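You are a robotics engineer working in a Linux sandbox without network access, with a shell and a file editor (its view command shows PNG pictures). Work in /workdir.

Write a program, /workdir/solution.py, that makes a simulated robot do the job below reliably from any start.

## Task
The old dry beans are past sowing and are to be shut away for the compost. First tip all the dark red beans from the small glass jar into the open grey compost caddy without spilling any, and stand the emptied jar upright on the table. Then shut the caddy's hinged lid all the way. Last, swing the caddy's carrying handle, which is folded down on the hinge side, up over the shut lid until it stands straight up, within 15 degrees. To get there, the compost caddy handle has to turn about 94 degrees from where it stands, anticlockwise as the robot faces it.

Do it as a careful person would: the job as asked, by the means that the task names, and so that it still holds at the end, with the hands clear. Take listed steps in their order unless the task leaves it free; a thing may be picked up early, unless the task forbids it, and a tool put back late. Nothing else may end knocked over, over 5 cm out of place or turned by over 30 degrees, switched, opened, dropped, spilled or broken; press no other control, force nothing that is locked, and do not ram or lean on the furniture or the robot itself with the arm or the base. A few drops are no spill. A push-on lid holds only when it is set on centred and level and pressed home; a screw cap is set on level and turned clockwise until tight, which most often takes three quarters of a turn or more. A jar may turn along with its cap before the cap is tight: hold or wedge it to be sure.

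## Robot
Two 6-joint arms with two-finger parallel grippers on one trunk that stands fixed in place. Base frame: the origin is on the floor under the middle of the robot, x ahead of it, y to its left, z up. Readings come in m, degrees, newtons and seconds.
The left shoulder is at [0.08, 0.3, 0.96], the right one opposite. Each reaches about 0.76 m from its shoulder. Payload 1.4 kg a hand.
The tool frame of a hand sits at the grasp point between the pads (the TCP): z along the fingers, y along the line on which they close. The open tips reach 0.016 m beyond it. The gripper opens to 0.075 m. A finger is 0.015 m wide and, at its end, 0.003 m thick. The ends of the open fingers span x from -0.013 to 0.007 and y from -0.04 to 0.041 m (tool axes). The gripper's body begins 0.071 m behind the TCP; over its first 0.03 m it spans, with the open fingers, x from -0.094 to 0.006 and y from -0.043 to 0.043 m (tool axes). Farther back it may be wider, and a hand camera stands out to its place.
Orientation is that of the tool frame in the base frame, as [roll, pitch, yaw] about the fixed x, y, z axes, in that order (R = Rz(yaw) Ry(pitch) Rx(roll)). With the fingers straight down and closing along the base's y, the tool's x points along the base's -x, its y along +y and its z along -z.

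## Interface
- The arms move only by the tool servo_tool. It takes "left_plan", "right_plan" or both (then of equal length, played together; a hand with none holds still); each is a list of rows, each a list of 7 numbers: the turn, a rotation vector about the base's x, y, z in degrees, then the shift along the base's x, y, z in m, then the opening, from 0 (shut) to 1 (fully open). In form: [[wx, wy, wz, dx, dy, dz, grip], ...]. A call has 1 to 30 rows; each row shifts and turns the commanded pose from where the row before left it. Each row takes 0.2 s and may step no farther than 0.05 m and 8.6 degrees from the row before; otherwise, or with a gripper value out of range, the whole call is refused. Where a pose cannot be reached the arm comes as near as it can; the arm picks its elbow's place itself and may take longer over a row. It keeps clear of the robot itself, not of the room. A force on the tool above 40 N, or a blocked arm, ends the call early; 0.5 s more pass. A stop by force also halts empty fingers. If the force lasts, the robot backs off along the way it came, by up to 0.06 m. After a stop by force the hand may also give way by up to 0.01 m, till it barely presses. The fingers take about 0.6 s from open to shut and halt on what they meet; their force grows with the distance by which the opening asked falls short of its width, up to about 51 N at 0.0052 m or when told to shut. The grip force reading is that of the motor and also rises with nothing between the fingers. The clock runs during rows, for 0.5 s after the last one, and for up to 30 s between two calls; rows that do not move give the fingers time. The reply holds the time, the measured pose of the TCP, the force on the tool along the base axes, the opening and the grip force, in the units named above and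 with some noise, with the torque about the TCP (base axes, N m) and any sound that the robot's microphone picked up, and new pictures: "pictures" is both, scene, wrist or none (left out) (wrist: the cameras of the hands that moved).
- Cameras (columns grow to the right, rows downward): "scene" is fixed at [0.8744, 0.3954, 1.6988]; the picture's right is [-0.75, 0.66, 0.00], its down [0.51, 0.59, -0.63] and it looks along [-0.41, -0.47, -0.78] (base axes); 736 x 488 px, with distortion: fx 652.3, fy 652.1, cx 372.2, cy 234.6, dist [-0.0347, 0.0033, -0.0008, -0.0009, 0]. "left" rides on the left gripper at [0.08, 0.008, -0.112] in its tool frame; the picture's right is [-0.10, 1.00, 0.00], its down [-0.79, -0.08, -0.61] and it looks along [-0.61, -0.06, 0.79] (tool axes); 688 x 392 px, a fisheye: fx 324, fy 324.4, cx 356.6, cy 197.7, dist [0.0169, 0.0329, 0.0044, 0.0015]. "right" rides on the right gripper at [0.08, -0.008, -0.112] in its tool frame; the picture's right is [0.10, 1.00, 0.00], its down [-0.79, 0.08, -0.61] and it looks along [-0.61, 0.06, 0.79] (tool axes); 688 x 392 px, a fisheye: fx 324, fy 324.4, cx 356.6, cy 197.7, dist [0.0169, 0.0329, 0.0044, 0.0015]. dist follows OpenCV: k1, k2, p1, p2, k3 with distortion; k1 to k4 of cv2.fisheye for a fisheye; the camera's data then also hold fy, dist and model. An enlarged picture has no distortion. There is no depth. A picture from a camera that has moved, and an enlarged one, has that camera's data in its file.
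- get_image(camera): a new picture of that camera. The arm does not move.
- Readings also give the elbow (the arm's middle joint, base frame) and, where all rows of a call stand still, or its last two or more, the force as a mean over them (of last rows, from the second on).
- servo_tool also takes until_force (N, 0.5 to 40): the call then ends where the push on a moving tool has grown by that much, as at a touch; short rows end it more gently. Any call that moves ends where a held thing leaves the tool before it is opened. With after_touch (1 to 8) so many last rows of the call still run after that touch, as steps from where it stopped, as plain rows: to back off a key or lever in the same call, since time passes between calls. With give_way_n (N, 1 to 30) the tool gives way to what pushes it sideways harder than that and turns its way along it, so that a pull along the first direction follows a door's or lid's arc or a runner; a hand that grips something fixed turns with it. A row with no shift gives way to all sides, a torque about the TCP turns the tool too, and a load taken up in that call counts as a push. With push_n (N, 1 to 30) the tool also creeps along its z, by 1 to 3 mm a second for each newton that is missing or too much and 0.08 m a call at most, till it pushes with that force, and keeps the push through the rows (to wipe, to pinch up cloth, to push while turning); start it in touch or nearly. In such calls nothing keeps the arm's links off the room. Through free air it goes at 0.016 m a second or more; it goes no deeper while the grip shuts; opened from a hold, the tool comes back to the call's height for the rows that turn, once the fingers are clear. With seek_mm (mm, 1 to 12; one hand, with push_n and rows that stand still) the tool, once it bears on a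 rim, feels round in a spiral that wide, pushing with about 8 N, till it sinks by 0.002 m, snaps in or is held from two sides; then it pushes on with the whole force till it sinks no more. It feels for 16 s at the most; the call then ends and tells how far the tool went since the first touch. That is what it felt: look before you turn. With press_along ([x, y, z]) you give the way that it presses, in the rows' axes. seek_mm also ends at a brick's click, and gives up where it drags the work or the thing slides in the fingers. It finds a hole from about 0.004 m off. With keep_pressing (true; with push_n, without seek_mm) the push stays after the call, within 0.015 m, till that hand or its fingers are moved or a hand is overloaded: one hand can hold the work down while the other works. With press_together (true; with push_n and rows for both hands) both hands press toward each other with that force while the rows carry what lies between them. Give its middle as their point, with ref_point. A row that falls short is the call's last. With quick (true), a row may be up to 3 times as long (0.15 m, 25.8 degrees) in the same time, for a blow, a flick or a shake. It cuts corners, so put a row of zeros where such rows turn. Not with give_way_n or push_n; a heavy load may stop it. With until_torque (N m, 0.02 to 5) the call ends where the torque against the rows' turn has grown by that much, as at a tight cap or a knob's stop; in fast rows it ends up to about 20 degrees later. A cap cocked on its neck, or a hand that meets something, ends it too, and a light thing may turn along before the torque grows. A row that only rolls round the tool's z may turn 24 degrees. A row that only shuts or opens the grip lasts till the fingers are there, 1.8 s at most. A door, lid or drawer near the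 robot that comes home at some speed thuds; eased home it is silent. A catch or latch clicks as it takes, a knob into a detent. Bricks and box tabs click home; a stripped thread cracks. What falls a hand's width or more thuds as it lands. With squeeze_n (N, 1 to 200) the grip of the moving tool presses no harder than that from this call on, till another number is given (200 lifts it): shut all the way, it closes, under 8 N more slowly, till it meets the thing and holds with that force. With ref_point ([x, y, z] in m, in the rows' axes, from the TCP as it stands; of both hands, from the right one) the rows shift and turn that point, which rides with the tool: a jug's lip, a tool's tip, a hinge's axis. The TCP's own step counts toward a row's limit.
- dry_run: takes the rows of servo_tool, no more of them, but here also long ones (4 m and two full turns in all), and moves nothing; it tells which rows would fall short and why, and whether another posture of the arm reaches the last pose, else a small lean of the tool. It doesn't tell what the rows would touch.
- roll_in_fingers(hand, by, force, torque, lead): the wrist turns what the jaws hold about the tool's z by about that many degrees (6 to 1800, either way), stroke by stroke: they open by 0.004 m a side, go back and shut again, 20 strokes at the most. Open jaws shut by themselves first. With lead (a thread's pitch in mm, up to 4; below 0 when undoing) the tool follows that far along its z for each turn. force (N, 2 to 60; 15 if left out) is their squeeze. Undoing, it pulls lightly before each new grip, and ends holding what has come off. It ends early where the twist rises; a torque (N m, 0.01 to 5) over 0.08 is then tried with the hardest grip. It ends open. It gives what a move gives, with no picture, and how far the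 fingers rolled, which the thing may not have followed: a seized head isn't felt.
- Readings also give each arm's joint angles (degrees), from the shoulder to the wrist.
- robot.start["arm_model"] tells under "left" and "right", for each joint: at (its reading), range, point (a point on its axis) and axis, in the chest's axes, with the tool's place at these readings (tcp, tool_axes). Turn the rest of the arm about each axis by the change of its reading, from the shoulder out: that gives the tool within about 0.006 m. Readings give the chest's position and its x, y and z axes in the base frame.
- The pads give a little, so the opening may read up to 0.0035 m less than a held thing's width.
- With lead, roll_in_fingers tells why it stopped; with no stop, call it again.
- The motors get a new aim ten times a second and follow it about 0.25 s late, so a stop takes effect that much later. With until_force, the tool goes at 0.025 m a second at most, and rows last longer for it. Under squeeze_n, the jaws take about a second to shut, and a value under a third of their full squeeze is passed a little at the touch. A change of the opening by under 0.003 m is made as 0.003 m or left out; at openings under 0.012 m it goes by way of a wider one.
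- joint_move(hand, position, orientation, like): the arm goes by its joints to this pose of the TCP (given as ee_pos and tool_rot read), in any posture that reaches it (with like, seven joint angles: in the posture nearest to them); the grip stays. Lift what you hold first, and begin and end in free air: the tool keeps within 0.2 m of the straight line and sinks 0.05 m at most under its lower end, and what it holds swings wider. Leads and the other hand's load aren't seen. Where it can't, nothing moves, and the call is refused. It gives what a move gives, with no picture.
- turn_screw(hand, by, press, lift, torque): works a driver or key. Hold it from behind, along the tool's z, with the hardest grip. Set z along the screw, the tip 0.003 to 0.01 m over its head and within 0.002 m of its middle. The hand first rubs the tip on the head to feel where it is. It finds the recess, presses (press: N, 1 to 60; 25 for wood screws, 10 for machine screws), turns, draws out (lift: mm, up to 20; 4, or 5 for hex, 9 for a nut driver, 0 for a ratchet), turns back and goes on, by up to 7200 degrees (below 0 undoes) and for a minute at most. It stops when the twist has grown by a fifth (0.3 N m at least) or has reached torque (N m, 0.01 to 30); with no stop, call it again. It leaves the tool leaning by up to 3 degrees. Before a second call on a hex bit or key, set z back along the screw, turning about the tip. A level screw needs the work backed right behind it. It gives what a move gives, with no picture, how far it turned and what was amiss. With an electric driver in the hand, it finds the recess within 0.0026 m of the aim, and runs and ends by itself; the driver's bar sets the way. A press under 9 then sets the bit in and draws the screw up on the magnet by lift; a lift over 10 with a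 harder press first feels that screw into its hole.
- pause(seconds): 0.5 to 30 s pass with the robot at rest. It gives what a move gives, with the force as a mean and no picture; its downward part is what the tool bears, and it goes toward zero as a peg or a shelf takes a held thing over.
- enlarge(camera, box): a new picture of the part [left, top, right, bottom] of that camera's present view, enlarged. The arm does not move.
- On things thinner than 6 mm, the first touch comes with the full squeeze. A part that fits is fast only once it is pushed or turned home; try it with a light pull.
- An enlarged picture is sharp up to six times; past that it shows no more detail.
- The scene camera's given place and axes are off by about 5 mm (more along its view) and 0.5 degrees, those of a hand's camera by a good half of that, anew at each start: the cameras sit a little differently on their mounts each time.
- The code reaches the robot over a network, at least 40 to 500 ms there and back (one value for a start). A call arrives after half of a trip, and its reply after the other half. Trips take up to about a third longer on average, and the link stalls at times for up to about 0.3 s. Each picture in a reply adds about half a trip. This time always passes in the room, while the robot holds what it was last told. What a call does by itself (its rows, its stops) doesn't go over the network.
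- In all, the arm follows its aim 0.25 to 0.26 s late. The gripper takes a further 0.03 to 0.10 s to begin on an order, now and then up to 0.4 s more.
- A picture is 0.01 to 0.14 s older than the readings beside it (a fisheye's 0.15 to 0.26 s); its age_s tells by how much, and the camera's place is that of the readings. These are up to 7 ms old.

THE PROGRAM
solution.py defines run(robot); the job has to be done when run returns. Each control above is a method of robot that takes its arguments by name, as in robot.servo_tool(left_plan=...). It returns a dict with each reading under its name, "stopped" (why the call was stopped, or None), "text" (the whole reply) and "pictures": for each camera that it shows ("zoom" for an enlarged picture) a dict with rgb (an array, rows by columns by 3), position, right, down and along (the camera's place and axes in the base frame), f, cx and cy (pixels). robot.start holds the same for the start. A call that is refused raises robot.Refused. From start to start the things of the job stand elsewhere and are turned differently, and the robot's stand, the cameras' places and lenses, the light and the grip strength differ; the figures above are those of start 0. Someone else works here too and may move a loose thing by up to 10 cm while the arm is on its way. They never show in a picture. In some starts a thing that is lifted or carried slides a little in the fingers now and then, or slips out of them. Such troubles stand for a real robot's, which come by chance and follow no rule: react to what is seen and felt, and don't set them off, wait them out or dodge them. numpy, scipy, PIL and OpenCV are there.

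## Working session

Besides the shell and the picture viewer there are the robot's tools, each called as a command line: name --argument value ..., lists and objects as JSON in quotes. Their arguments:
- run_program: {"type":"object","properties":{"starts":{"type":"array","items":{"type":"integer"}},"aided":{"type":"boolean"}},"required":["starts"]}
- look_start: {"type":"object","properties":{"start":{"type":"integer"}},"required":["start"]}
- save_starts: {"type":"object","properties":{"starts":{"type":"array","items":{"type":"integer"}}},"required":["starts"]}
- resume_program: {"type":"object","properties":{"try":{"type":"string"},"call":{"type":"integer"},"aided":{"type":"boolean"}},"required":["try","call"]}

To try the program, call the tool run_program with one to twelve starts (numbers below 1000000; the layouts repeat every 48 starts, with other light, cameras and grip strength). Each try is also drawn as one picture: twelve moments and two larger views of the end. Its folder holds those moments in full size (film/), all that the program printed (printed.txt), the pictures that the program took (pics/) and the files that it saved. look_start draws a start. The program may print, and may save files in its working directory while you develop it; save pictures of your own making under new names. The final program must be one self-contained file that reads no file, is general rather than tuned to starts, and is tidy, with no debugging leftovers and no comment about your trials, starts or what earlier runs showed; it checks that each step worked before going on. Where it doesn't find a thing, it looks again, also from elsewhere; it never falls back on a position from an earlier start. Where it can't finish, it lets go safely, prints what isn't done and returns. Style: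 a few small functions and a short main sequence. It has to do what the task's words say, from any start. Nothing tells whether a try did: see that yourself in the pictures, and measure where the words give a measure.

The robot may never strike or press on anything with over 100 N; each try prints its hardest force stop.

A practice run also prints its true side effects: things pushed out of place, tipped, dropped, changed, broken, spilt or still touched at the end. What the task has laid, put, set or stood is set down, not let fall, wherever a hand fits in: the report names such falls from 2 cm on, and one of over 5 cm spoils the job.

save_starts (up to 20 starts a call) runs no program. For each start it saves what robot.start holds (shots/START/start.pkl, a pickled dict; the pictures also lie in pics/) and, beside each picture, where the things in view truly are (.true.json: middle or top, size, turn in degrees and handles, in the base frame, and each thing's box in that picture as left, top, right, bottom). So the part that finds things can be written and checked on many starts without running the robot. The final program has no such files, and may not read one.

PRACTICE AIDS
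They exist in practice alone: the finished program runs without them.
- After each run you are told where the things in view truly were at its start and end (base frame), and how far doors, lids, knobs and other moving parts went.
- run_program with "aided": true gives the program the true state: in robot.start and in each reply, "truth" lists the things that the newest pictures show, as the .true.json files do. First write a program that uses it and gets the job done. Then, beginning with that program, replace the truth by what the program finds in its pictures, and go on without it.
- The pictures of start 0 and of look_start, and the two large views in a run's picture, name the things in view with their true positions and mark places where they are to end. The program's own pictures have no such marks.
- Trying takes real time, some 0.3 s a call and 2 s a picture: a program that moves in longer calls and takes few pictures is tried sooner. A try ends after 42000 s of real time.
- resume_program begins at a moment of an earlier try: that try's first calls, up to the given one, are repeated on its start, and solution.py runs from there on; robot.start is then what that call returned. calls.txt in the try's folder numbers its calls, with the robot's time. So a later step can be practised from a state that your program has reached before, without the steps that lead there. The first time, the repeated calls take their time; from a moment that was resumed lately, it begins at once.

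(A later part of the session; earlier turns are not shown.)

```bash
cd /workdir/dev; cat src/d_motion.py
```

```text
from b_vision import *
from c_plan import *


# ---------------------------------------------------------------- moving

class Arm:
    """One arm. Its goal is the posture wanted; its aim lies off that by what the soft joints give."""

    def __init__(self, robot, hand):
        self.robot, self.hand, self.reply = robot, hand, robot.start
        self.goal = self.aim = self.posture
        self.trim, self.load, self.opening, self.jar, self.clicked = 0, 0.0, OPEN, None, False

    @property
    def pose(self):
        axes = Rotation.from_euler("xyz", self.reply[self.hand + "_tool_rot"], degrees=True).as_matrix()
        return frame(self.reply[self.hand + "_ee_pos"], axes)

    @property
    def posture(self):
        return posture(self.hand, self.pose)

    @property
    def target(self):
        return tool_at(self.hand, self.goal)

    @property
    def width(self):
        return self.reply[self.hand + "_gripper_width"]

    @property
    def shape(self):
        return hand_balls(self.width, self.jar)

    @property
    def has_lost_jar(self):
        return self.jar is not None and self.width < 0.05

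    def send(self, rows, **options):
        rows = [[*map(float, step), self.opening / OPEN] for step in rows]
        self.reply = self.robot.servo_tool(**{self.hand + "_plan": rows}, **options)
        self.clicked |= "click" in self.reply["text"]
        trouble = self.reply["stopped"] or "out of reach" in self.reply["text"] and "fell short of a pose"
        if trouble:
            self.goal, self.aim, self.trim = self.posture, self.posture, 0
            kind = Slip if self.has_lost_jar else Bump if "force" in trouble or "blocked" in trouble else Hitch
            raise kind(f"the {self.hand} arm {trouble}")

    def follow(self, path, pace=1.0):
        """Go through these postures, easing in and out."""
        self.goal, path = path[-1], resample([self.goal, *path], np.linspace(0, len(path), 4 * len(path) + 4))
        aims = np.vstack([self.aim, np.clip(path + self.load * levers(self.hand, path)[..., 2] / STIFFNESS + self.trim, LOW, HIGH)])
        poses = tool_at(self.hand, aims)
        sizes = [max(np.linalg.norm(step[:3]) / 7, np.linalg.norm(step[3:]) / 0.04, 1e-6) for step in map(row, poses, poses[1:])]
        run = np.r_[0, np.cumsum(sizes)]
        t = np.linspace(0, 1, int(1.5 * run[-1] / pace) + 3)
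        poses = tool_at(self.hand, resample(aims, np.interp(run[-1] * t * t * (3 - 2 * t), run, np.arange(len(run)))))
        rows = list(map(row, poses, poses[1:]))
        for part in np.array_split(rows, -(-len(rows) // 30)):
            self.send(part)
        self.aim = aims[-1]
        if self.has_lost_jar:
            raise Slip("the jar has slipped out of the fingers")

    def glide(self, pose, pace=0.4):
        """Go to a pose in a straight line."""
        start = self.target
        steps = np.outer(np.linspace(0.2, 1, 5), row(start, pose))
        axes = Rotation.from_rotvec(steps[:, :3], degrees=True).as_matrix() @ start[:3, :3]
        self.follow(posture(self.hand, frame(start[:3, 3] + steps[:, 3:], axes)), pace)

    def travel(self, goal, solids, pace=1.0):
        """Go to a posture round the solids."""
        self.trim = 0
        self.follow(plan_route(self.hand, self.goal, goal, self.shape, solids, self.jar), pace)

    def lag(self, downward):
        """The way from the tool to its goal, without what leads down unless that is wanted."""
        way = (self.target - self.pose)[:3, 3]
        return way if downward else way - min(way[2], 0) * UP

    def settle(self, within=0.003, downward=True):
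        """Trim the aim until friction and sag no longer keep the tool from its goal."""
        for gain in (0.8, 1.0, 1.0, 1.2, 1.2, 1.2):
            if np.linalg.norm(self.lag(downward)) < within:
                return
            self.trim = np.clip(self.trim + gain * steer(self.hand, self.goal, self.lag(downward)), -0.06, 0.06)
            self.follow([self.goal])
        if np.linalg.norm(self.lag(downward)) > within + 0.008:
            self.relax()
            raise Bump(f"something holds the {self.hand} arm back")

    def relax(self):
        """Stop pushing on whatever the tool touches."""
        self.goal, self.trim = self.posture, 0
        self.follow([self.goal])

    def grip(self, opening, squeeze=200):
        self.opening = opening
        self.send(np.zeros((3, 6)), squeeze_n=squeeze)

    def park(self, solids):
        if np.abs(self.goal - PARK[self.hand]).max() < 0.01:
            return
        self.travel(PARK[self.hand], solids)
        angles = Rotation.from_matrix(self.target[:3, :3]).as_euler("xyz", degrees=True)
        self.reply = self.robot.joint_move(hand=self.hand, position=self.target[:3, 3].tolist(), orientation=angles.tolist())


class Scene:
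    """The robot's arms, and what it knows of the caddy and the jar."""

    def __init__(self, robot):
        self.robot, self.arms = robot, [Arm(robot, hand) for hand in BASE]
        self.caddy = self.jar = None
        self.lid, self.handle, self.pours, self.emptied = LID_OPEN, HANDLE_DOWN, 0, False

    @property
    def carrier(self):
        return next((arm for arm in self.arms if arm.jar is not None), None)

    def solids(self, lid=True, handle=True, jar=True):
        solids = []
        if self.caddy is not None:
            solids += body_solids(self.caddy) + lid * lid_solids(self.caddy, self.lid) + handle * handle_solids(self.caddy, self.handle)
        if jar and self.jar is not None and not self.carrier:
            solids += jar_solids(self.jar)
        return solids + TRUNK + PLANTS

    def view(self, camera="scene", picture=None):
        picture = picture or self.robot.get_image(camera=camera)["pictures"][camera]
        return View(picture, [arm_balls(arm.hand, arm.posture, hand_balls(arm.width)) for arm in self.arms])

    def close_up(self, view, centre, radius):
        u, v = view.project(centre)
        half = radius * view.pixels_per_metre(centre)
        rows, columns = view.light.shape
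        box = np.clip([u - 1.5 * half, v - half, u + 1.5 * half, v + half], 0, [columns, rows] * 2)
        return self.view(picture=self.robot.enlarge(camera="scene", box=box.astype(int).tolist())["pictures"]["zoom"])

    def update(self, view, things):
        """Bring these things ("caddy", "jar") up to date from a view; return those that are still to be found.

        The caddy can hide the jar, so a jar that has been seen counts as found until a hand misses it.
        """
        missing = set(things)
        if "caddy" in things:
            handle, yaws = self.handle, rad(np.arange(0, 360, 10))
            if not self.lid:  # Shut, it looks the same from the front and from the back.
                handle, yaws = None, np.arctan2(self.caddy[1, 0], self.caddy[0, 0]) + rad(np.arange(-50, 60, 10))
            found = [] if self.caddy is None else [fit_caddy(view, self.caddy, self.lid, handle)]
            if not found or found[0][1] < 0.45:
                found.append(spot_caddy(view, self.lid, handle, yaws))
            pose, score = max(found, key=lambda one: one[1])
            if score > 0.35:
                self.caddy = pose
                missing.remove("caddy")
        if "jar" in things:
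            pose = spot_jar(view, self.solids(handle=False, jar=False))
            self.jar = self.jar if pose is None else pose
            if self.jar is not None:
                missing.remove("jar")
        return missing

    def confirm(self, *things):
        """Look again, and object if one of the things has been moved."""
        before = [getattr(self, name) for name in things]
        self.update(self.view(), things)
        for name, pose in zip(things, before):
            if apart(pose, getattr(self, name)) > 0.015:
                raise Hitch(f"the {name} has moved")

    def locate(self, *things):
        """Find the things: from the scene camera, then with the arms out of its way, then through each hand."""
        missing = self.update(self.view(), things)
        if missing and not self.carrier:
            self.park()
            missing = self.update(self.view(), missing)
            for bearing, lookout, (arm, inward) in product(rad([10, -25, 40]), LOOKOUTS, zip(self.arms[::-1], (1, -1))):
                goal = np.r_[inward * bearing, lookout]
                if missing and gaps(arm.hand, goal, arm.shape, self.solids()).min() > 0.04:
                    arm.travel(goal, self.solids())
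                    missing = self.update(self.view(arm.hand), missing)
                    arm.park(self.solids())
        if missing:
            raise Hitch("no camera shows the " + " and the ".join(missing))

    def park(self, but=None):
        for arm in self.arms:
            if arm is not but:
                arm.park(self.solids())

    def cheapest(self, plan):
        """The arm for which plan(hand) costs least, and that plan; the other arm makes way."""
        arm, (poses, cost) = min(((arm, plan(arm.hand)) for arm in self.arms), key=lambda pair: pair[1][1])
        if cost > 60:
            raise Hitch("neither arm reaches there")
        self.park(but=arm)
        return arm, poses


# ---------------------------------------------------------------- the jar

def sight_jar(scene, view, guess, slack):
    """Where the standing jar is, as a hand's own camera sees it; without its beans it shows less clearly."""
    pose, score = fit_jar(view, guess, scene.solids(handle=False, jar=False), [slack, slack, min(slack, 0.025)], [0.06, 0.06, 0])
    if score < (0.33 if scene.pours else 0.55):
        raise Hitch("the jar doesn't stand where the hand expects it")
    return frame(place(pose, 0.06 * UP[None])[0] - 0.06 * UP)


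def between_pads(jar):
    """A jar's pose in the tool frame, lined up as the pads hold it, with its x pointing away from the hand."""
    middle, axis = place(jar, 0.06 * UP[None])[0] * [1, 0, 1], unit(jar[:3, 2] * [1, 0, 1])
    return frame(middle - 0.06 * axis, np.array([np.cross(Y, axis), Y, axis]).T)


def sight_held_jar(arm, view):
    """Note how the jar now sits in the fingers."""
    pose, score = fit_jar(view, arm.pose @ arm.jar, [], [0.012, 0.006, 0.015], [0.03, 0.2, 0])
    if score > 0.5:
        arm.jar = between_pads(inverse(arm.pose) @ pose)


def face_jar(scene):
    """Bring an open hand to where it looks down at the jar; return the arm."""
    arm, hold = scene.cheapest(lambda hand: plan_grasp(hand, scene.jar, scene.solids(jar=False)))
    near = posture(arm.hand, shift(z=0.07) @ backed(scene.jar @ hold, 0.15) @ turn(Y, rad(25)))
    arm.grip(OPEN)
    arm.travel(plan_look(arm.hand, near, scene.jar[:3, 3] + 0.03 * UP, 0.31, scene.solids()), scene.solids())
    return arm


def find_jar(scene):
    """Face the jar and see where it stands by now; return the arm and the jar's pose for that hand."""
    scene.locate("caddy", "jar")
    arm = face_jar(scene)
    scene.confirm("caddy", "jar")
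    try:
        jar = sight_jar(scene, scene.view(arm.hand), scene.jar, 0.04 if scene.pours else 0.12)
    except Hitch:
        if not scene.pours:  # With its beans in it, it can be searched for anew.
            scene.jar = None
        raise
    scene.jar = standing(*jar[:2, 3])
    return arm, jar


def take_jar(scene):
    """Close a hand on the jar, steering by its camera, and lift it just off the table; return the arm."""
    arm, jar = find_jar(scene)
    hold, _ = plan_grasp(arm.hand, jar, scene.solids(jar=False))
    arm.travel(posture(arm.hand, backed(jar @ hold, 0.1)), scene.solids(), pace=0.7)
    try:
        for back, slack in ((0.09, 0.03), (0.045, 0.015), (0, 0.008)):
            arm.glide(shift(z=0.006) @ backed(jar @ hold, back))  # The camera hangs close over the table.
            arm.settle()
            jar = sight_jar(scene, scene.view(arm.hand), jar, slack)
            if back > 0.05:
                hold, _ = plan_grasp(arm.hand, jar, scene.solids(jar=False))
        arm.glide(jar @ hold)
        arm.settle()
        arm.grip(0.056)
        if not 0.06 < arm.width < 0.071:
            raise Hitch("the fingers have missed the jar")
        arm.grip(0)
        jar = sight_jar(scene, scene.view(arm.hand), jar, 0.008)
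    except Hitch:
        let_go(arm)
        raise
    arm.jar = between_pads(inverse(arm.pose) @ jar)
    scene.jar, arm.load, arm.trim = arm.pose @ arm.jar, FULL_JAR, 0
    arm.glide(shift(z=0.02) @ backed(arm.pose, 0.004), pace=0.2)
    arm.settle(0.007)
    return arm


def let_go(arm):
    arm.jar, arm.load = None, 0.0
    arm.grip(OPEN)
    arm.glide(backed(arm.target, 0.09))
    arm.glide(shift(z=0.05) @ backed(arm.target, 0.02))


def set_down(scene, arm):
    """Lower the jar onto its place until the table bears it, and let go."""
    rock = scene.jar @ shift(JAR_R) @ turn(Y, rad(np.arange(0, 16))) @ shift(-JAR_R) @ inverse(arm.jar)
    clear = gaps(arm.hand, posture(arm.hand, rock), hand_balls(arm.width), [table_top(scene.jar[2, 3])])[:, 0]
    down = rock[np.argmax(clear >= min(0.004, clear.max()))]
    arm.glide(shift(z=0.02) @ down)
    arm.settle()
    arm.load = 0.0
    for depth in np.arange(0.003, 0.04, 0.006):
        height = arm.pose[2, 3]
        arm.glide(shift(z=-depth) @ down, pace=0.1)
        if height - arm.pose[2, 3] < 0.002:
            break
    arm.relax()
    let_go(arm)


def pick_up(scene):
    """Lift the jar; one that only the fingertips reach is first stood nearer and taken again."""
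    arm = take_jar(scene)
    if inverse(arm.jar)[0, 3] < -0.009:
        scene.jar = plan_rest(arm.hand, scene.jar, inverse(side_grip(0, rad(24), 0.062, 0.015)), scene.solids())
        set_down(scene, arm)
        arm = take_jar(scene)
    arm.glide(shift(z=0.03) @ backed(arm.target, 0.015))
    return arm


def sight_caddy(scene, arm, view, guess, slack):
    """The caddy's pose as the hand's own camera sees it."""
    held = [] if arm.jar is None else jar_solids(arm.pose @ arm.jar)
    pose, score = fit_near_caddy(view, guess, scene.lid, scene.handle, slack, held)
    if score < 0.7:
        pose, score = fit_near_caddy(view, pose, scene.lid, scene.handle, slack / 3, held)
    if score < 0.47:
        raise Hitch("the caddy doesn't stand where the hand expects it")
    return pose


def lined_up(caddy, seen, point):
    """The caddy's pose, shifted so that a point of it lies where it was seen."""
    return frame(place(seen, point[None])[0] - place(caddy, point[None])[0]) @ caddy


def pour(scene, arm):
    """Tip the jar over the caddy's opening, slowly, and right it again."""
    sight_held_jar(arm, scene.view(arm.hand))
    jars, _ = plan_pour(arm.hand, scene.caddy, arm.jar, scene.solids(), POUR_TO + scene.pours * rad(4))
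    arm.travel(posture(arm.hand, jars[0] @ inverse(arm.jar)), scene.solids(), pace=0.7)
    arm.settle(0.006)
    scene.confirm("caddy")
    view = scene.view(arm.hand)
    sight_held_jar(arm, view)
    seen = lined_up(scene.caddy, sight_caddy(scene, arm, view, scene.caddy, 0.03), RIM * UP)
    x, y, z = 0.7 * (seen - scene.caddy)[:3, 3]  # The hand sees only part of the rim, and its depth poorly.
    path = posture(arm.hand, shift(x, y, max(z, 0) + 0.005) @ jars @ inverse(arm.jar))
    for part, pace in ((path[:5], 0.4), (path[5:11], 0.25), (path[11:], 0.15)):
        arm.follow(part, pace)
        arm.settle(0.006, downward=False)
    scene.pours, scene.emptied, arm.load = scene.pours + 1, True, EMPTY_JAR
    arm.send(np.zeros((6, 6)))
    arm.follow(path[::-1], pace=0.6)


def put_back(scene, arm):
    """Stand the jar where it stood, or as near to there as there is room."""
    scene.jar = plan_rest(arm.hand, scene.jar, arm.jar, scene.solids())
    arm.travel(posture(arm.hand, shift(z=0.05) @ backed(scene.jar @ inverse(arm.jar), 0.02)), scene.solids(), pace=0.7)
    sight_held_jar(arm, scene.view(arm.hand))
    set_down(scene, arm)


def empty_jar(scene):
    """Tip the beans into the caddy and put the jar back; then see that it stands there empty."""
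    if not scene.emptied:
        pour(scene, scene.carrier or pick_up(scene))
    if scene.carrier:
        put_back(scene, scene.carrier)
    view = scene.view(face_jar(scene).hand)
    if bean_area(view, sight_jar(scene, view, scene.jar, 0.04)) > 3e-5:
        scene.emptied = False
        raise Hitch("there are beans left in the jar")


# ---------------------------------------------------------------- the lid and the handle

def lid_has_sunk(scene):
    scene.lid = 0 if lid_is_down(scene.view(), scene.caddy) else LID_OPEN
    return not scene.lid


def nudge_lid(scene):
    """Push the lid from behind until it sinks onto its catch."""
    if lid_has_sunk(scene):
        return
    scene.locate("caddy")
    solids = scene.solids(lid=False) + [table_top()]
    arm, poses = scene.cheapest(lambda hand: plan_nudge(hand, scene.caddy, solids))
    path = posture(arm.hand, poses)
    arm.grip(0)
    arm.travel(path[0], scene.solids())
    scene.confirm("caddy")
    arm.follow(path[1:], pace=0.5)
    if not lid_has_sunk(scene):
        arm.follow(path[::-1], pace=0.5)
        raise Hitch("the lid hasn't come down")


def press_lid(scene):
    if any(arm.clicked for arm in scene.arms):
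        return
    scene.locate("caddy")
    arm, pose = scene.cheapest(lambda hand: plan_press(hand, scene.caddy, scene.solids(lid=False) + [table_top()]))
    arm.grip(0)
    arm.travel(posture(arm.hand, shift(z=0.04) @ pose), scene.solids())
    scene.confirm("caddy")
    arm.glide(pose, pace=0.2)
    touch = arm.goal
    for force in np.minimum([3, 6, 9, 12, 16, 21, 27, 34], 0.25 / give(arm.hand, touch)):
        if not arm.clicked:
            arm.load = -force
            with suppress(Hitch):  # A stretched arm counts as blocked under a few newtons.
                arm.follow([touch])
    arm.load = 0.0
    arm.glide(shift(z=0.05) @ pose)
    if not arm.clicked:
        raise Hitch("the lid's catch hasn't clicked")


def measure_handle(scene):
    view = scene.view()
    scene.update(view, ["caddy"])
    view = scene.close_up(view, scene.caddy[:3, 3] + 0.18 * UP, 0.2)
    scene.handle = handle_angle(view, fit_caddy(view, scene.caddy, scene.lid, None)[0])
    if scene.handle > rad(60):  # Fallen forward, it is raised just as from the other side.
        scene.caddy, scene.handle = scene.caddy @ turn(UP, np.pi), HANDLE_DOWN
    return scene.handle


def face_handle(scene, arm, fork):
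    """Bring the open fingers up to the strap, steering by the hand's camera; return the caddy's pose for that hand."""
    arm.grip(WIDE)
    near = posture(arm.hand, scene.caddy @ fork @ shift(z=-0.07))
    arm.travel(plan_look(arm.hand, near, scene.caddy[:3, 3] + 0.14 * UP, 0.36, scene.solids()), scene.solids())
    scene.confirm("caddy")
    seen = sight_caddy(scene, arm, scene.view(arm.hand), scene.caddy, 0.045)
    caddy = lined_up(scene.caddy, seen, fork[:3, 3])
    arm.travel(posture(arm.hand, caddy @ fork @ shift(z=-0.07)), displaced(scene.solids(), caddy @ inverse(scene.caddy)))
    seen = sight_caddy(scene, arm, scene.view(arm.hand), seen, 0.02)
    arm.glide(lined_up(scene.caddy, seen, fork[:3, 3]) @ fork @ shift(z=-0.04))
    arm.settle()
    return lined_up(scene.caddy, sight_caddy(scene, arm, scene.view(arm.hand), seen, 0.008), fork[:3, 3])


def swing_handle(scene, arm, caddy, swing):
    """Swing the handle up between fingers that don't pinch it, so that the arm's errors can't drag the caddy."""
    arm.glide(caddy @ swing[0], pace=0.25)
    with suppress(Hitch):  # The strap sliding between the closing fingers reads as a lost hold.
        arm.grip(FORK, squeeze=10)
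    arm.trim, scene.handle = 0, 0
    arm.follow(posture(arm.hand, caddy @ swing[1:]), pace=0.4)
    for _ in range(3):
        arm.settle(0.005)
        if not rad(5) < abs(measure_handle(scene)) < rad(25):
            break
        arm.follow([arm.goal + steer(arm.hand, arm.goal, scene.handle * HANDLE_R * caddy[:3, 0])], pace=0.3)


def handle_stands(scene):
    scene.park()
    return abs(measure_handle(scene)) < rad(9)


def raise_handle(scene):
    if scene.handle != HANDLE_DOWN and handle_stands(scene):
        return
    scene.park()
    scene.locate("caddy")
    arm, swing = scene.cheapest(lambda hand: plan_swing(hand, scene.caddy, scene.handle, scene.solids(handle=False) + [table_top()]))
    caddy = face_handle(scene, arm, swing[0])
    try:
        swing_handle(scene, arm, caddy, swing)
    finally:
        arm.grip(WIDE)
        arm.glide(arm.target @ shift(z=-0.07))
    if not handle_stands(scene):
        raise Hitch("the handle doesn't stand straight up")


# ---------------------------------------------------------------- the job

def clear_view(scene):
    scene.update(scene.view(picture=scene.robot.start["pictures"]["scene"]), ["caddy", "jar"])
    scene.park()


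def withdraw(scene):
    if scene.carrier:
        put_back(scene, scene.carrier)
    scene.park()


def note_slip(scene):
    """If the jar has slipped out, expect it under the hand, and lift the fingers clear of it."""
    arm = scene.carrier
    if arm and arm.has_lost_jar:
        scene.jar = standing(*(arm.pose @ arm.jar)[:2, 3])
        arm.jar, arm.load = None, 0.0
        arm.grip(0.015)
        arm.glide(shift(z=0.04) @ arm.target)


def persist(step, scene, patience=6):
    """Try a step until it works or its hitches have used up the patience; say whether it worked."""
    while patience > 0:
        try:
            note_slip(scene)
            step(scene)
            return True
        except (Hitch, scene.robot.Refused) as hitch:
            print(f"{step.__name__}: {hitch}")
            patience -= getattr(hitch, "weight", 1)
    return False


STEPS = [(clear_view, "moving the arms out of the camera's way"),
         (empty_jar, "tipping all the beans into the caddy and standing the jar on the table"),
         (nudge_lid, "lowering the lid"), (press_lid, "pressing the lid shut"), (raise_handle, "standing the handle straight up")]


def run(robot):
    scene = Scene(robot)
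    for done, (step, _) in enumerate(STEPS):
        if not persist(step, scene):
            print("Not done:", "; ".join(words for _, words in STEPS[done:]))
            break
    persist(withdraw, scene)
```

```bash
cd /workdir/dev; cat src/a_base.py; cat build.py
```

```text
"""Tip the beans into the compost caddy, shut its lid and stand its handle up."""
from contextlib import suppress
from itertools import product

import cv2
import numpy as np
from scipy.spatial.transform import Rotation

X, Y, UP = np.eye(3)
rad = np.radians
RNG = np.random.default_rng(0)

# The things of the job (m). The caddy's frame stands on the table, with x toward the lid's hinge.
TABLE = 0.74
JAR_R, JAR_H = 0.033, 0.085
RIM, HINGE, PIVOT = 0.188, (0.095, 0, 0.189), (0, 0, 0.16)
HANDLE_R, HANDLE_W, HANDLE_BEND, STRAP = 0.127, 0.113, 0.015, (0.0075, 0.0027)
LID_OPEN, HANDLE_DOWN, SWING_TO = rad([108, -94, 4])
FULL_JAR, EMPTY_JAR = 2.2, 1.2
POUR_FROM, POUR_TO, POUR_BEST = rad([66, 122, 140])

# The arms. A posture is (base yaw, shoulder, elbow, wrist pitch, wrist yaw, roll).
BASE = {"left": np.array([0.06, 0.3, 0.96]), "right": np.array([0.06, -0.3, 0.96])}
PARK = {"left": rad([45, -60, 130, 25, 0, 0]), "right": rad([-45, -60, 130, 25, 0, 0])}
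LOOKOUTS = rad([[0, 80, 70, 0, 0], [5, 80, 85, 0, 0]])
OFFSET, UPPER, FORE, LINK, CRANK = 0.02, 0.264, 0.2522, 0.074, rad(13.76)
TCP = np.array([0.044, 0, 0.1663])
LOW, HIGH = rad([-140, -88, 31, -88, -88, -118]), rad([140, 118, 165, 88, 88, 118])
REACH, FOLD = 0.5095, rad(178)
STIFFNESS = np.array([80, 80, 80, 10, 10, 10])
OPEN, WIDE, FORK = 0.075, 0.038, 0.028
PAD = np.array([[-30, 0, -25], [-13, 0, 16], [7, 0, 16], [5, 0, -25]]) / 1e3
CAMERA, GAZE = np.array([0.08, 0, -0.112]), np.array([-0.42, 0, 0.9075])


class Hitch(Exception):
    """A step didn't work, and may be tried again; the message says what was seen or felt."""
    weight = 1.0


class Bump(Hitch):
    """The arm has run into something, which is not to be risked often."""
    weight = 2.0


class Slip(Hitch):
    """The jar has left the fingers, and only has to be taken again."""
    weight = 0.4


# ---------------------------------------------------------------- poses (4 x 4, any number at once)

def dot(a, b):
    return (a * b).sum(-1)


def unit(v):
    return v / (np.linalg.norm(v, axis=-1, keepdims=True) + 1e-12)


def frame(position=(0, 0, 0), axes=np.eye(3)):
    position, axes = np.asarray(position, float), np.asarray(axes, float)
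    pose = np.zeros(np.broadcast_shapes(position.shape[:-1], axes.shape[:-2]) + (4, 4))
    pose[..., :3, :3], pose[..., :3, 3], pose[..., 3, 3] = axes, position, 1
    return pose


def shift(x=0, y=0, z=0):
    return frame(np.stack(np.broadcast_arrays(x, y, z), -1))


def turn(axis, angle):
    angle = np.asarray(angle, float)[..., None, None]
    k = np.cross(np.eye(3), axis)
    return frame(axes=np.eye(3) + np.sin(angle) * k + (1 - np.cos(angle)) * (k @ k))


def inverse(pose):
    axes = np.swapaxes(pose[..., :3, :3], -1, -2)
    return frame(-(axes @ pose[..., :3, 3:])[..., 0], axes)


def place(pose, points):
    return points @ np.swapaxes(pose[..., :3, :3], -1, -2) + pose[..., None, :3, 3]


def apart(a, b):
    return np.linalg.norm((a - b)[..., :3, 3], axis=-1)


def row(a, b):
    """The turn (degrees) and shift that lead from pose a to pose b."""
    return np.r_[Rotation.from_matrix(b[:3, :3] @ a[:3, :3].T).as_rotvec(degrees=True), (b - a)[:3, 3]]


def resample(path, at):
    return np.stack([np.interp(at, np.arange(len(path)), column) for column in np.transpose(path)], -1)


LEVEL = frame(axes=np.array([-UP, Y, X]).T)


def search(cost, low, high, chains=4, rounds=40, seeds=400, brood=32):
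    """The cheapest point of a box and its cost, by an evolution strategy; cost rates many points at once."""
    low, span, n = np.array(low, float), np.subtract(high, low), len(low)

    def rate(points):
        return cost(low + span * points.reshape(-1, n)).reshape(points.shape[:-1])

    pool = RNG.random((chains, seeds, n))
    pool[0, 0] = 0.5
    mean = pool[np.arange(chains), rate(pool).argmin(1)]
    spread = np.tile(0.01 * np.eye(n), (chains, 1, 1))
    for _ in range(rounds):
        steps = RNG.normal(size=(chains, brood, n)) @ np.linalg.cholesky(spread).swapaxes(1, 2)
        trial = np.clip(mean[:, None] + steps, 0, 1)
        trial[:, 0] = mean
        elite = np.take_along_axis(trial, rate(trial).argsort(1)[:, :brood // 4, None], 1)
        moves = elite - mean[:, None]
        spread = 0.75 * spread + moves.swapaxes(1, 2) @ moves / brood + 1e-9 * np.eye(n)
        mean = elite.mean(1)
    costs = rate(mean)
    return low + span * mean[costs.argmin()], costs.min()


# ---------------------------------------------------------------- the arm's model

def chain(hand, q):
    """The frames of upper arm, forearm, wrist and tool in posture q."""
    upper = frame(BASE[hand]) @ turn(UP, q[..., 0]) @ shift(OFFSET) @ turn(Y, q[..., 1])
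    fore = upper @ shift(z=UPPER) @ turn(Y, q[..., 2] - CRANK)
    wrist = fore @ shift(z=FORE) @ turn(Y, q[..., 3] + CRANK) @ shift(z=LINK)
    return upper, fore, wrist, wrist @ turn(X, -q[..., 4]) @ turn(UP, q[..., 5]) @ frame(TCP)


def tool_at(hand, q):
    return chain(hand, q)[-1]


def solve(hand, pose):
    """The posture for a tool pose, and how much reach is left there."""
    x, z = pose[..., :3, 0], pose[..., :3, 2]
    wrist = pose[..., :3, 3] - pose[..., :3, :3] @ TCP - BASE[hand]
    out = unit(wrist * [1, 1, 0])
    pitch = np.arctan2(-z[..., 2], dot(z, out)) + np.pi / 2
    under = np.cos(pitch)[..., None] * out - np.sin(pitch)[..., None] * UP
    r, h = dot(wrist, out) - OFFSET - LINK * np.sin(pitch), wrist[..., 2] - LINK * np.cos(pitch)
    span = np.clip(np.hypot(r, h), 0.05, REACH)
    bend = np.arccos((span**2 - UPPER**2 - FORE**2) / (2 * UPPER * FORE))
    lean = np.arctan2(r, h) - np.arctan2(FORE * np.sin(bend), UPPER + FORE * np.cos(bend))
    q = [np.arctan2(wrist[..., 1], wrist[..., 0]), lean, bend + CRANK, pitch - lean - bend - CRANK,
         np.arcsin(np.clip(dot(z, np.cross(UP, out)), -1, 1)), np.arctan2(dot(x, np.cross(z, under)), dot(x, under))]
    return np.stack(q, -1), REACH - np.hypot(r, h)


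def posture(hand, pose):
    return solve(hand, pose)[0]


def levers(hand, q):
    """How far the tool moves for each radian of each joint."""
    at = tool_at(hand, q[..., None, :] + 1e-4 * np.eye(7, 6))[..., :3, 3]
    return (at[..., :6, :] - at[..., 6:, :]) / 1e-4


def give(hand, q):
    """How far the soft joints let the tool sink for each newton on it."""
    return (levers(hand, q)[..., 2] ** 2 / STIFFNESS).sum(-1)


def steer(hand, q, way):
    """The least change of posture that shifts the tool that way."""
    ways = levers(hand, q)
    return ways @ np.linalg.solve(ways.T @ ways + 0.004 * np.eye(3), way)


def joint_room(q):
    """How far the arm is from a joint's end, from folding its hand onto itself and from having its wrist over its base."""
    lean = np.cumsum(q[..., 1:4], -1) - [0, CRANK, 0]
    out = OFFSET + np.sin(lean) @ [UPPER, FORE, LINK]
    return np.min([(q - LOW).min(-1), (HIGH - q).min(-1), FOLD - q[..., 2] - q[..., 3], 4 * (out - 0.055)], 0)


# Balls (x, y, z, radius) that fill each part in its own frame.
FINGER = np.array([[0, 1, 10, 5], [-8, 2, 4, 5], [1, 3, -4, 6], [-14, 4, -8, 7], [-2, 6, -18, 8], [-22, 7, -22, 9],
                   [-6, 10, -36, 12], [-34, 11, -38, 13], [-10, 15, -58, 18], [-44, 15, -58, 18], [-78, 16, -64, 18]]) / 1e3
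PALM = np.array([[x, y, -83, 17] for x in (-8, -44, -80) for y in (-32, 0, 32)] + [[-44, 0, z, 33] for z in (-112, -145, -178)]
                + [[-82, 0, -110, 20], [5, 0, -128, 14], [30, 0, -128, 14], [55, 0, -128, 14], [88, 0, -123, 19]]) / 1e3
WRIST = np.array([[-64, 0, 0, 42], [-10, 0, -72, 48], [-50, 0, -60, 36]]) / 1e3
FOREARM = np.array([[0, 0, 0, 48], [-25, 0, 50, 42], [-22, 0, 100, 38], [-15, 0, 150, 38], [-8, 0, 200, 38]]) / 1e3
UPPERARM = np.array([[0, 0, z, 42] for z in (150, 210)]) / 1e3
TIPS = 16


def hand_balls(width, jar=None):
    """The balls of the hand, the fingertips' first, and of a jar held at that pose in the tool frame."""
    fingers = np.stack([(FINGER + [0, width / 2, 0, 0]) * [1, side, 1, 1] for side in (1, -1)], 1).reshape(-1, 4)
    held = [] if jar is None else [np.c_[place(jar, np.outer([0.015, 0.07], UP)), [0.036, 0.036]]]
    return np.vstack([fingers, PALM, *held])


def arm_balls(hand, q, shape):
    parts = [UPPERARM, FOREARM, WRIST, shape][::-1]
    centres = [place(pose, part[:, :3]) for pose, part in zip(chain(hand, q)[::-1], parts)]
    return np.concatenate(centres, -2).astype(np.float32), np.vstack(parts)[:, 3].astype(np.float32)


# ---------------------------------------------------------------- the room's model

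def slab(pose, half, corner=0.0):
    """A solid: a box about a pose, its upright edges rounded."""
    return inverse(pose).astype(np.float32), np.float32(half), np.float32(corner)


def distance(points, solid):
    to_local, half, corner = solid
    d = np.abs(place(to_local, points)) - half
    a, b, up = d[..., 0] + corner, d[..., 1] + corner, d[..., 2]
    flat = np.hypot(np.maximum(a, 0), np.maximum(b, 0)) + np.minimum(np.maximum(a, b), 0) - corner
    return np.hypot(np.maximum(flat, 0), np.maximum(up, 0)) + np.minimum(np.maximum(flat, up), 0)


def displaced(solids, by):
    return [(to_local @ inverse(by), half, corner) for to_local, half, corner in solids]


def standing(x, y, yaw=0):
    return shift(x, y, TABLE) @ turn(UP, yaw)


def lid_frame(caddy, angle):
    return caddy @ frame(HINGE) @ turn(Y, angle)


def handle_frame(caddy, angle):
    return caddy @ frame(PIVOT) @ turn(Y, -angle)


def strap(u):
    """A frame on the handle's strap, u along it from the middle, in the handle's frame; z points inward."""
    straight, sign = HANDLE_W - HANDLE_BEND, np.sign(u)
    bend = np.clip((np.abs(u) - straight) / HANDLE_BEND, 0, np.pi / 2)
    rest = np.maximum(np.abs(u) - straight - HANDLE_BEND * np.pi / 2, 0)
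    return (shift(0, np.clip(u, -straight, straight), HANDLE_R - HANDLE_BEND) @ turn(X, -sign * bend)
            @ shift(0, sign * rest, HANDLE_BEND) @ turn(X, np.pi))


def body_solids(caddy):
    return [slab(caddy @ shift(z=RIM / 2), (0.095, 0.108, RIM / 2), 0.032)]


def lid_solids(caddy, angle, thick=0.014):
    return [slab(lid_frame(caddy, angle) @ shift(-0.098, 0, 0.013 - thick / 2), (0.098, 0.108, thick / 2), 0.032)]


def handle_solids(caddy, angle):
    return [slab(handle_frame(caddy, angle) @ shift(z=HANDLE_R / 2), (STRAP[0], HANDLE_W + STRAP[1], HANDLE_R / 2 + STRAP[1]))]


def jar_solids(jar):
    return [slab(jar @ shift(z=JAR_H / 2), (JAR_R, JAR_R, JAR_H / 2), JAR_R)]


def table_top(height=TABLE):
    return slab(shift(z=height - 0.5), (3, 3, 0.5))


TRUNK = [slab(shift(0.02, 0, 0.84), (0.135, 0.44, 0.065)), slab(shift(z=1.4), (0.06, 0.06, 0.5), 0.06)]
# The part of the table that is kept for tall things: the watering can on the left, the potted plants behind it.
PLANTS = [slab(shift(0.18, 0.72, 0.5), (0.3, 0.3, 0.445), 0.05), slab(turn(UP, rad(45)) @ shift(1.09, 0.1, 0.5), (0.3, 0.4, 0.56), 0.07)]
import re
out=''
for f in ('a_base','b_vision','c_plan','d_motion'):
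    s=open(f'/workdir/dev/src/{f}.py').read()
    out+=re.sub(r'from [abc]_\w+ import \*\n','',s)
open('/workdir/dev/main.py','w').write(out)
```

```bash
cd /workdir/dev; cat src/b_vision.py
```

```text
from a_base import *


# ---------------------------------------------------------------- seeing

class View:
    """A picture, with its camera and the maps that the models are matched against."""

    def __init__(self, picture, blockers):
        self.picture, self.blockers = picture, blockers
        self.eye = np.array(picture["position"], float)
        self.axes = np.array([picture["right"], picture["down"], picture["along"]], float)
        rgb = cv2.GaussianBlur(picture["rgb"].astype(np.float32), (0, 0), 1.0)
        r, g, b = cv2.split(rgb)
        tint = np.log((rgb + 10) / (g[..., None] + 10))
        more_red, _, more_blue = cv2.split(tint - np.median(tint, (0, 1)))
        self.red = np.clip(np.min([more_red + more_blue, 2 * (more_red - more_blue), 0.5 + more_blue], 0) / 0.12 - 1, 0, 1)
        warmth = np.log((np.maximum(r, g) + 10) / (b + 10))
        self.grey = np.clip((0.19 - warmth + np.percentile(warmth, 10)) / 0.08, 0, 1)
        self.light = np.log(rgb.mean(2) + 15)
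        self.edges = self.edge_distances(np.dstack([self.light, 2 * np.log((r + 15) / (b + 15))]))

    @staticmethod
    def edge_distances(layers):
        """For eight directions, how far each pixel is from an edge that runs that way."""
        dx, dy = cv2.Sobel(layers, -1, 1, 0), cv2.Sobel(layers, -1, 0, 1)
        best = np.hypot(dx, dy).argmax(2)[..., None]
        dx, dy = (np.take_along_axis(d, best, 2)[..., 0] * 1000 for d in (dx, dy))
        strong = max(180.0, 3.0 * float(np.median(np.hypot(dx, dy))))
        edge = cv2.Canny(dx.astype(np.int16), dy.astype(np.int16), strong / 2, strong, L2gradient=True) > 0
        way = np.arctan2(dx, -dy)
        along = [edge & (np.abs(np.sin(way - k * np.pi / 8)) < 0.33) for k in range(8)]
        return np.stack([cv2.distanceTransform((~a).astype(np.uint8), cv2.DIST_L2, 5) for a in along], -1)

    def project(self, points):
        p = self.picture
        x, y, z = np.moveaxis((points - self.eye) @ self.axes.T, -1, 0)
        r = np.hypot(x, y) + 1e-9
        if p.get("model") == "fisheye":
            angle = np.arctan2(r, z)
            scale = angle * np.polyval([*p["dist"][::-1], 1], np.minimum(angle, 1.3) ** 2) / r
        else:
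            z = np.maximum(z, 1e-3)
            scale = np.polyval([*p.get("dist", [0, 0])[1::-1], 1], np.minimum(r / z, 1) ** 2) / z
        return p["cx"] + p["f"] * x * scale, p["cy"] + p.get("fy", p["f"]) * y * scale

    def pick(self, layer, pixels, *more, outside=0.0):
        u, v = (np.rint(c).astype(int) for c in pixels)
        rows, columns = layer.shape[:2]
        inside = (u >= 0) & (u < columns) & (v >= 0) & (v < rows)
        return np.where(inside, layer[(v.clip(0, rows - 1), u.clip(0, columns - 1), *more)], outside)

    def pixels_per_metre(self, point):
        return self.picture["f"] / np.linalg.norm(point - self.eye)

    def shows(self, points, solids=()):
        """Which points lie in the picture, and behind neither the robot nor the solids."""
        way = unit(self.eye - points)
        seen = self.pick(self.light, self.project(points)) > 0
        reach = np.linalg.norm(self.eye - points, axis=-1, keepdims=True)
        for centres, radii in self.blockers:
            offsets = centres - points[:, None]
            along = np.clip(dot(offsets, way[:, None]), 0, reach)
            beside = np.linalg.norm(offsets - along[..., None] * way[:, None], axis=-1) > radii
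            seen &= (beside | (np.linalg.norm(centres - self.eye, axis=-1) < 0.04)).all(1)
        ray = points[:, None] + np.minimum(np.arange(0.008, 0.35, 0.008), reach)[..., None] * way[:, None]
        for solid in solids:
            seen &= distance(ray, solid).min(1) > 0
        return seen

    def misses(self, starts, ends):
        """How many pixels each dash lies from an edge of the picture that runs its way."""
        (u, v), (u2, v2) = self.project(starts), self.project(ends)
        way = np.rint(np.arctan2(v2 - v, u2 - u) * 8 / np.pi).astype(int) % 8
        return self.pick(self.edges, (u, v), way, outside=99)

    def match(self, poses, dashes, tolerance):
        """For each pose, the share of a model's dashes that lie on edges of the picture."""
        off = self.misses(place(poses, dashes[:, 0]), place(poses, dashes[:, 1]))
        scale = tolerance * self.pixels_per_metre(poses[..., :3, 3].reshape(-1, 3).mean(0))
        return (1 / (1 + (off / scale) ** 2)).sum(-1) / max(len(dashes), 20)

    def mean(self, layer, poses, points, outside=0.0):
        return self.pick(layer, self.project(place(poses, points)), outside=outside).mean(-1)


def eye_in(view, pose):
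    """The camera's place in the frame of a thing."""
    return place(inverse(pose), view.eye[None])[0]


def ring(half_x, half_y, corner, z):
    """A closed, level, rounded rectangle."""
    angles = np.concatenate([np.linspace(k, k + 1, 7) for k in range(4)]) * np.pi / 2
    signs = np.repeat([[1, 1], [-1, 1], [-1, -1], [1, -1]], 7, 0)
    flat = signs * [half_x - corner, half_y - corner] + corner * np.c_[np.cos(angles), np.sin(angles)]
    return np.c_[np.vstack([flat, flat[:1]]), np.full(29, z)]


def circle(radius, z):
    return ring(radius, radius, radius, z)


def contour(eye, *rings):
    """The outline, seen from the eye, of the convex body that the rings span."""
    cloud = np.vstack(rings)
    ahead = unit(cloud.mean(0) - eye)
    side = unit(np.cross(ahead, UP))
    flat = (cloud - eye) @ np.array([side, np.cross(ahead, side)]).T / dot(cloud - eye, ahead)[:, None]
    corners = cv2.convexHull(flat.astype(np.float32), returnPoints=False)[:, 0]
    return cloud[np.r_[corners, corners[0]]]


def dashed(lines, spacing):
    """Evenly spaced short dashes, each a pair of points, along some lines."""
    dashes = []
    for line in lines:
        run = np.r_[0, np.cumsum(np.linalg.norm(np.diff(line, axis=0), axis=1))]
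        at = np.arange(spacing / 3, run[-1] - 0.002, spacing)[:, None] + [0, 0.002]
        dashes.append(np.stack([np.interp(at, run, c) for c in line.T], -1))
    return np.vstack(dashes)


def fit(view, pose, dashes_at, slack, swivel, bonus=lambda poses: 0):
    """The pose near a guess at which a model matches best, and its score.

    The model may shift by slack and turn by swivel (each along its x, y, z); the second pass is a finer one.
    """
    for share, tolerance, chains in ((1, 0.004, 6), (0.4, 0.0015, 3)):
        dashes = dashes_at(pose)
        if len(dashes) < 8:
            return pose, 0.0
        middle = frame(dashes[:, 0].mean(0))

        def moved(v):
            return pose @ middle @ frame(v[..., :3], Rotation.from_rotvec(v[..., 3:]).as_matrix()) @ inverse(middle)

        def cost(v):
            poses = moved(v)
            return 0.02 * ((v / (box + 1e-9)) ** 2).sum(-1) - view.match(poses, dashes, tolerance) - bonus(poses)

        box = share * np.r_[slack, swivel]
        v, price = search(cost, -box, box, chains=chains, rounds=22)
        pose = moved(v)
    return pose, -price


def handle_lines(eye, angle):
    """Both edges of the handle's strap, seen from the eye, in the caddy's frame."""
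    at = handle_frame(frame(), angle) @ strap(np.linspace(-0.225, 0.225, 91))
    across = unit(np.cross(at[:, :3, 1], eye - at[:, :3, 3]))
    half = np.hypot(STRAP[0] * dot(across, at[:, :3, 0]), STRAP[1] * dot(across, at[:, :3, 2]))[:, None]
    return [at[:, :3, 3] + half * across, at[:, :3, 3] - half * across]


def rings(*sections):
    """Level sections of the caddy, each given as half its depth, its corners' radius and its height."""
    return [ring(half, half + 0.013, corner, z) for half, corner, z in sections]


TUB = rings((0.075, 0.028, 0.002), (0.0885, 0.03, 0.178))
BAND = rings((0.095, 0.038, 0.178), (0.095, 0.038, RIM))
MOUTH = rings((0.086, 0.028, RIM))
COVER = np.vstack(rings((0.091, 0.032, -0.0005), (0.095, 0.036, 0.004), (0.095, 0.036, 0.008), (0.0935, 0.034, 0.011), (0.09, 0.031, 0.0125)))


def lid_outline(eye, angle):
    return contour(eye, place(lid_frame(frame(), angle) @ shift(-0.095), COVER))


def caddy_dashes(view, caddy, lid, handle, spacing=0.012, hidden_by=()):
    """The edges of the caddy that show in this view, in its own frame; the handle's if its angle is given."""
    eye = eye_in(view, caddy)
    lines = [contour(eye, *TUB), lid_outline(eye, lid), *BAND, *MOUTH]
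    dashes = dashed(lines if handle is None else lines + handle_lines(eye, handle), spacing)
    inner = [slab(caddy @ shift(z=0.09), (0.07, 0.083, 0.09), 0.026),
             slab(caddy @ shift(z=0.14), (0.08, 0.093, 0.04), 0.028),
             slab(caddy @ shift(z=0.182), (0.092, 0.105, 0.005), 0.036),
             slab(lid_frame(caddy, lid) @ shift(-0.095, 0, 0.006), (0.09, 0.103, 0.006), 0.034)]
    return dashes[view.shows(place(caddy, dashes[:, 0]), [*inner, *hidden_by])]


def fit_caddy(view, caddy, lid, handle):
    return fit(view, caddy, lambda pose: caddy_dashes(view, pose, lid, handle), [0.02, 0.02, 0], [0, 0, 0.15])


CORE = np.vstack([ring(0.06, 0.07, 0.03, z)[:28:3] for z in (0.03, 0.08, 0.13, 0.18)])


def fit_near_caddy(view, caddy, lid, handle, slack, hidden_by=()):
    """The caddy's pose in a hand camera's view, and its score; the hand's own errors make it seem to lean."""
    core = CORE[view.shows(place(caddy, CORE), hidden_by)]
    greyness = (lambda poses: 0.3 * view.mean(view.grey, poses, core, outside=0.8)) if len(core) else (lambda poses: 0.25)
    return fit(view, caddy, lambda pose: caddy_dashes(view, pose, lid, handle, 0.005, hidden_by), [slack] * 3, [2.5 * slack] * 3, greyness)


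def spot_caddy(view, lid, handle, yaws):
    """The likeliest pose of the caddy anywhere before the robot, at one of these yaws, and its score."""
    x, y = (c.ravel() for c in np.meshgrid(np.arange(0.3, 0.85, 0.012), np.arange(-0.4, 0.45, 0.012)))
    found, blockers, view.blockers = [], view.blockers, ()
    for yaw in yaws:
        poses = standing(x, y, yaw)
        scores = view.match(poses, caddy_dashes(view, standing(0.55, 0, yaw), lid, handle, 0.025), 0.006)
        found.append((scores.max(), poses[scores.argmax()]))
    view.blockers = blockers
    found.sort(key=lambda one: -one[0])
    return max((fit_caddy(view, pose, lid, handle) for _, pose in found[:6]), key=lambda one: one[1])


BEANS = np.vstack([circle(0.02, z)[:28:3] for z in (0.015, 0.03)])


def jar_dashes(view, jar, solids=()):
    outline = contour(eye_in(view, jar), circle(JAR_R, 0.002), circle(JAR_R, JAR_H))
    dashes = dashed([outline, circle(0.031, JAR_H)], 0.004)
    return dashes[view.shows(place(jar, dashes[:, 0]), solids)]


def fit_jar(view, jar, solids, slack, swivel):
    """The pose of the jar with its beans near a guess, and its score."""
    beans = BEANS[view.shows(place(jar, BEANS), solids)]
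    redness = (lambda poses: 0.4 * view.mean(view.red, poses, beans)) if len(beans) else (lambda poses: 0)
    return fit(view, jar, lambda pose: jar_dashes(view, pose, solids), slack, swivel, redness)


def spot_jar(view, solids):
    """The pose of the jar, found by its patch of dark red anywhere within reach; None if there is no such patch."""
    poses = standing(*(c.ravel() for c in np.meshgrid(np.arange(0.15, 0.9, 0.008), np.arange(-0.9, 0.9, 0.008))))
    in_reach = np.min([apart(poses, standing(*base[:2])) for base in BASE.values()], 0) < 0.82
    poses = poses[in_reach & (np.min([distance(poses[:, :3, 3] + 0.04 * UP, solid) for solid in solids], 0) > 0.01)]
    patch = view.mean(view.red, poses, BEANS) - view.mean(view.red, poses, circle(0.06, 0.02)[::2])
    patch *= view.mean(view.light, poses, BEANS) < np.median(view.light) - 0.1
    pose, score = fit_jar(view, poses[patch.argmax()], solids, [0.03, 0.03, 0], [0, 0, 0])
    return pose if patch.max() > 0.4 and score > 0.45 else None


def bean_area(view, jar):
    """How much of the jar's inside is bean red, in square metres."""
    inside = np.zeros(view.red.shape, np.uint8)
    outline = place(jar, contour(eye_in(view, jar), circle(0.03, 0), circle(0.03, 0.03)))
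    cv2.fillConvexPoly(inside, np.stack(view.project(outline), -1).astype(np.int32), 1)
    blobs = cv2.morphologyEx(inside * (view.red > 0.5), cv2.MORPH_OPEN, np.ones((5, 5)))
    return blobs.sum() / view.pixels_per_metre(jar[:3, 3]) ** 2


def lid_is_down(view, caddy):
    """Whether the caddy matches better with its lid down, and no outline of the raised lid shows."""
    (_, down), (pose, raised) = (fit_caddy(view, caddy, lid, HANDLE_DOWN) for lid in (0, LID_OPEN))
    outline = dashed([lid_outline(eye_in(view, pose), LID_OPEN)], 0.006)
    outline = outline[(outline[:, 0, 2] > RIM + 0.03) & view.shows(place(pose, outline[:, 0]))]
    return down > max(raised, 0.3) and view.match(pose, outline, 0.002) < 0.23


def handle_angle(view, caddy):
    """The angle at which a grey strap shows with both its edges; if it shows at none, it is folded down at the back."""
    eye, shut = eye_in(view, caddy), body_solids(caddy) + lid_solids(caddy, 0)

    def evidence(angle):
        edges = place(caddy, np.array(handle_lines(eye, angle)))
        off = view.misses(edges[:, :-1], edges[:, 1:]).max(0) / view.pixels_per_metre(caddy[:3, 3])
        seen = view.shows(edges[0, :-1], shut) & view.shows(edges[1, :-1], shut)
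        grey = view.pick(view.grey, view.project(edges[:, :-1].mean(0)))
        return (grey / (1 + (off / 0.003) ** 2))[seen].sum() / max(seen.sum(), 30)

    angle = max(rad(np.r_[-30:31:1.5, 88:98:1.5]), key=evidence)
    return angle if evidence(angle) > 0.43 else HANDLE_DOWN
```

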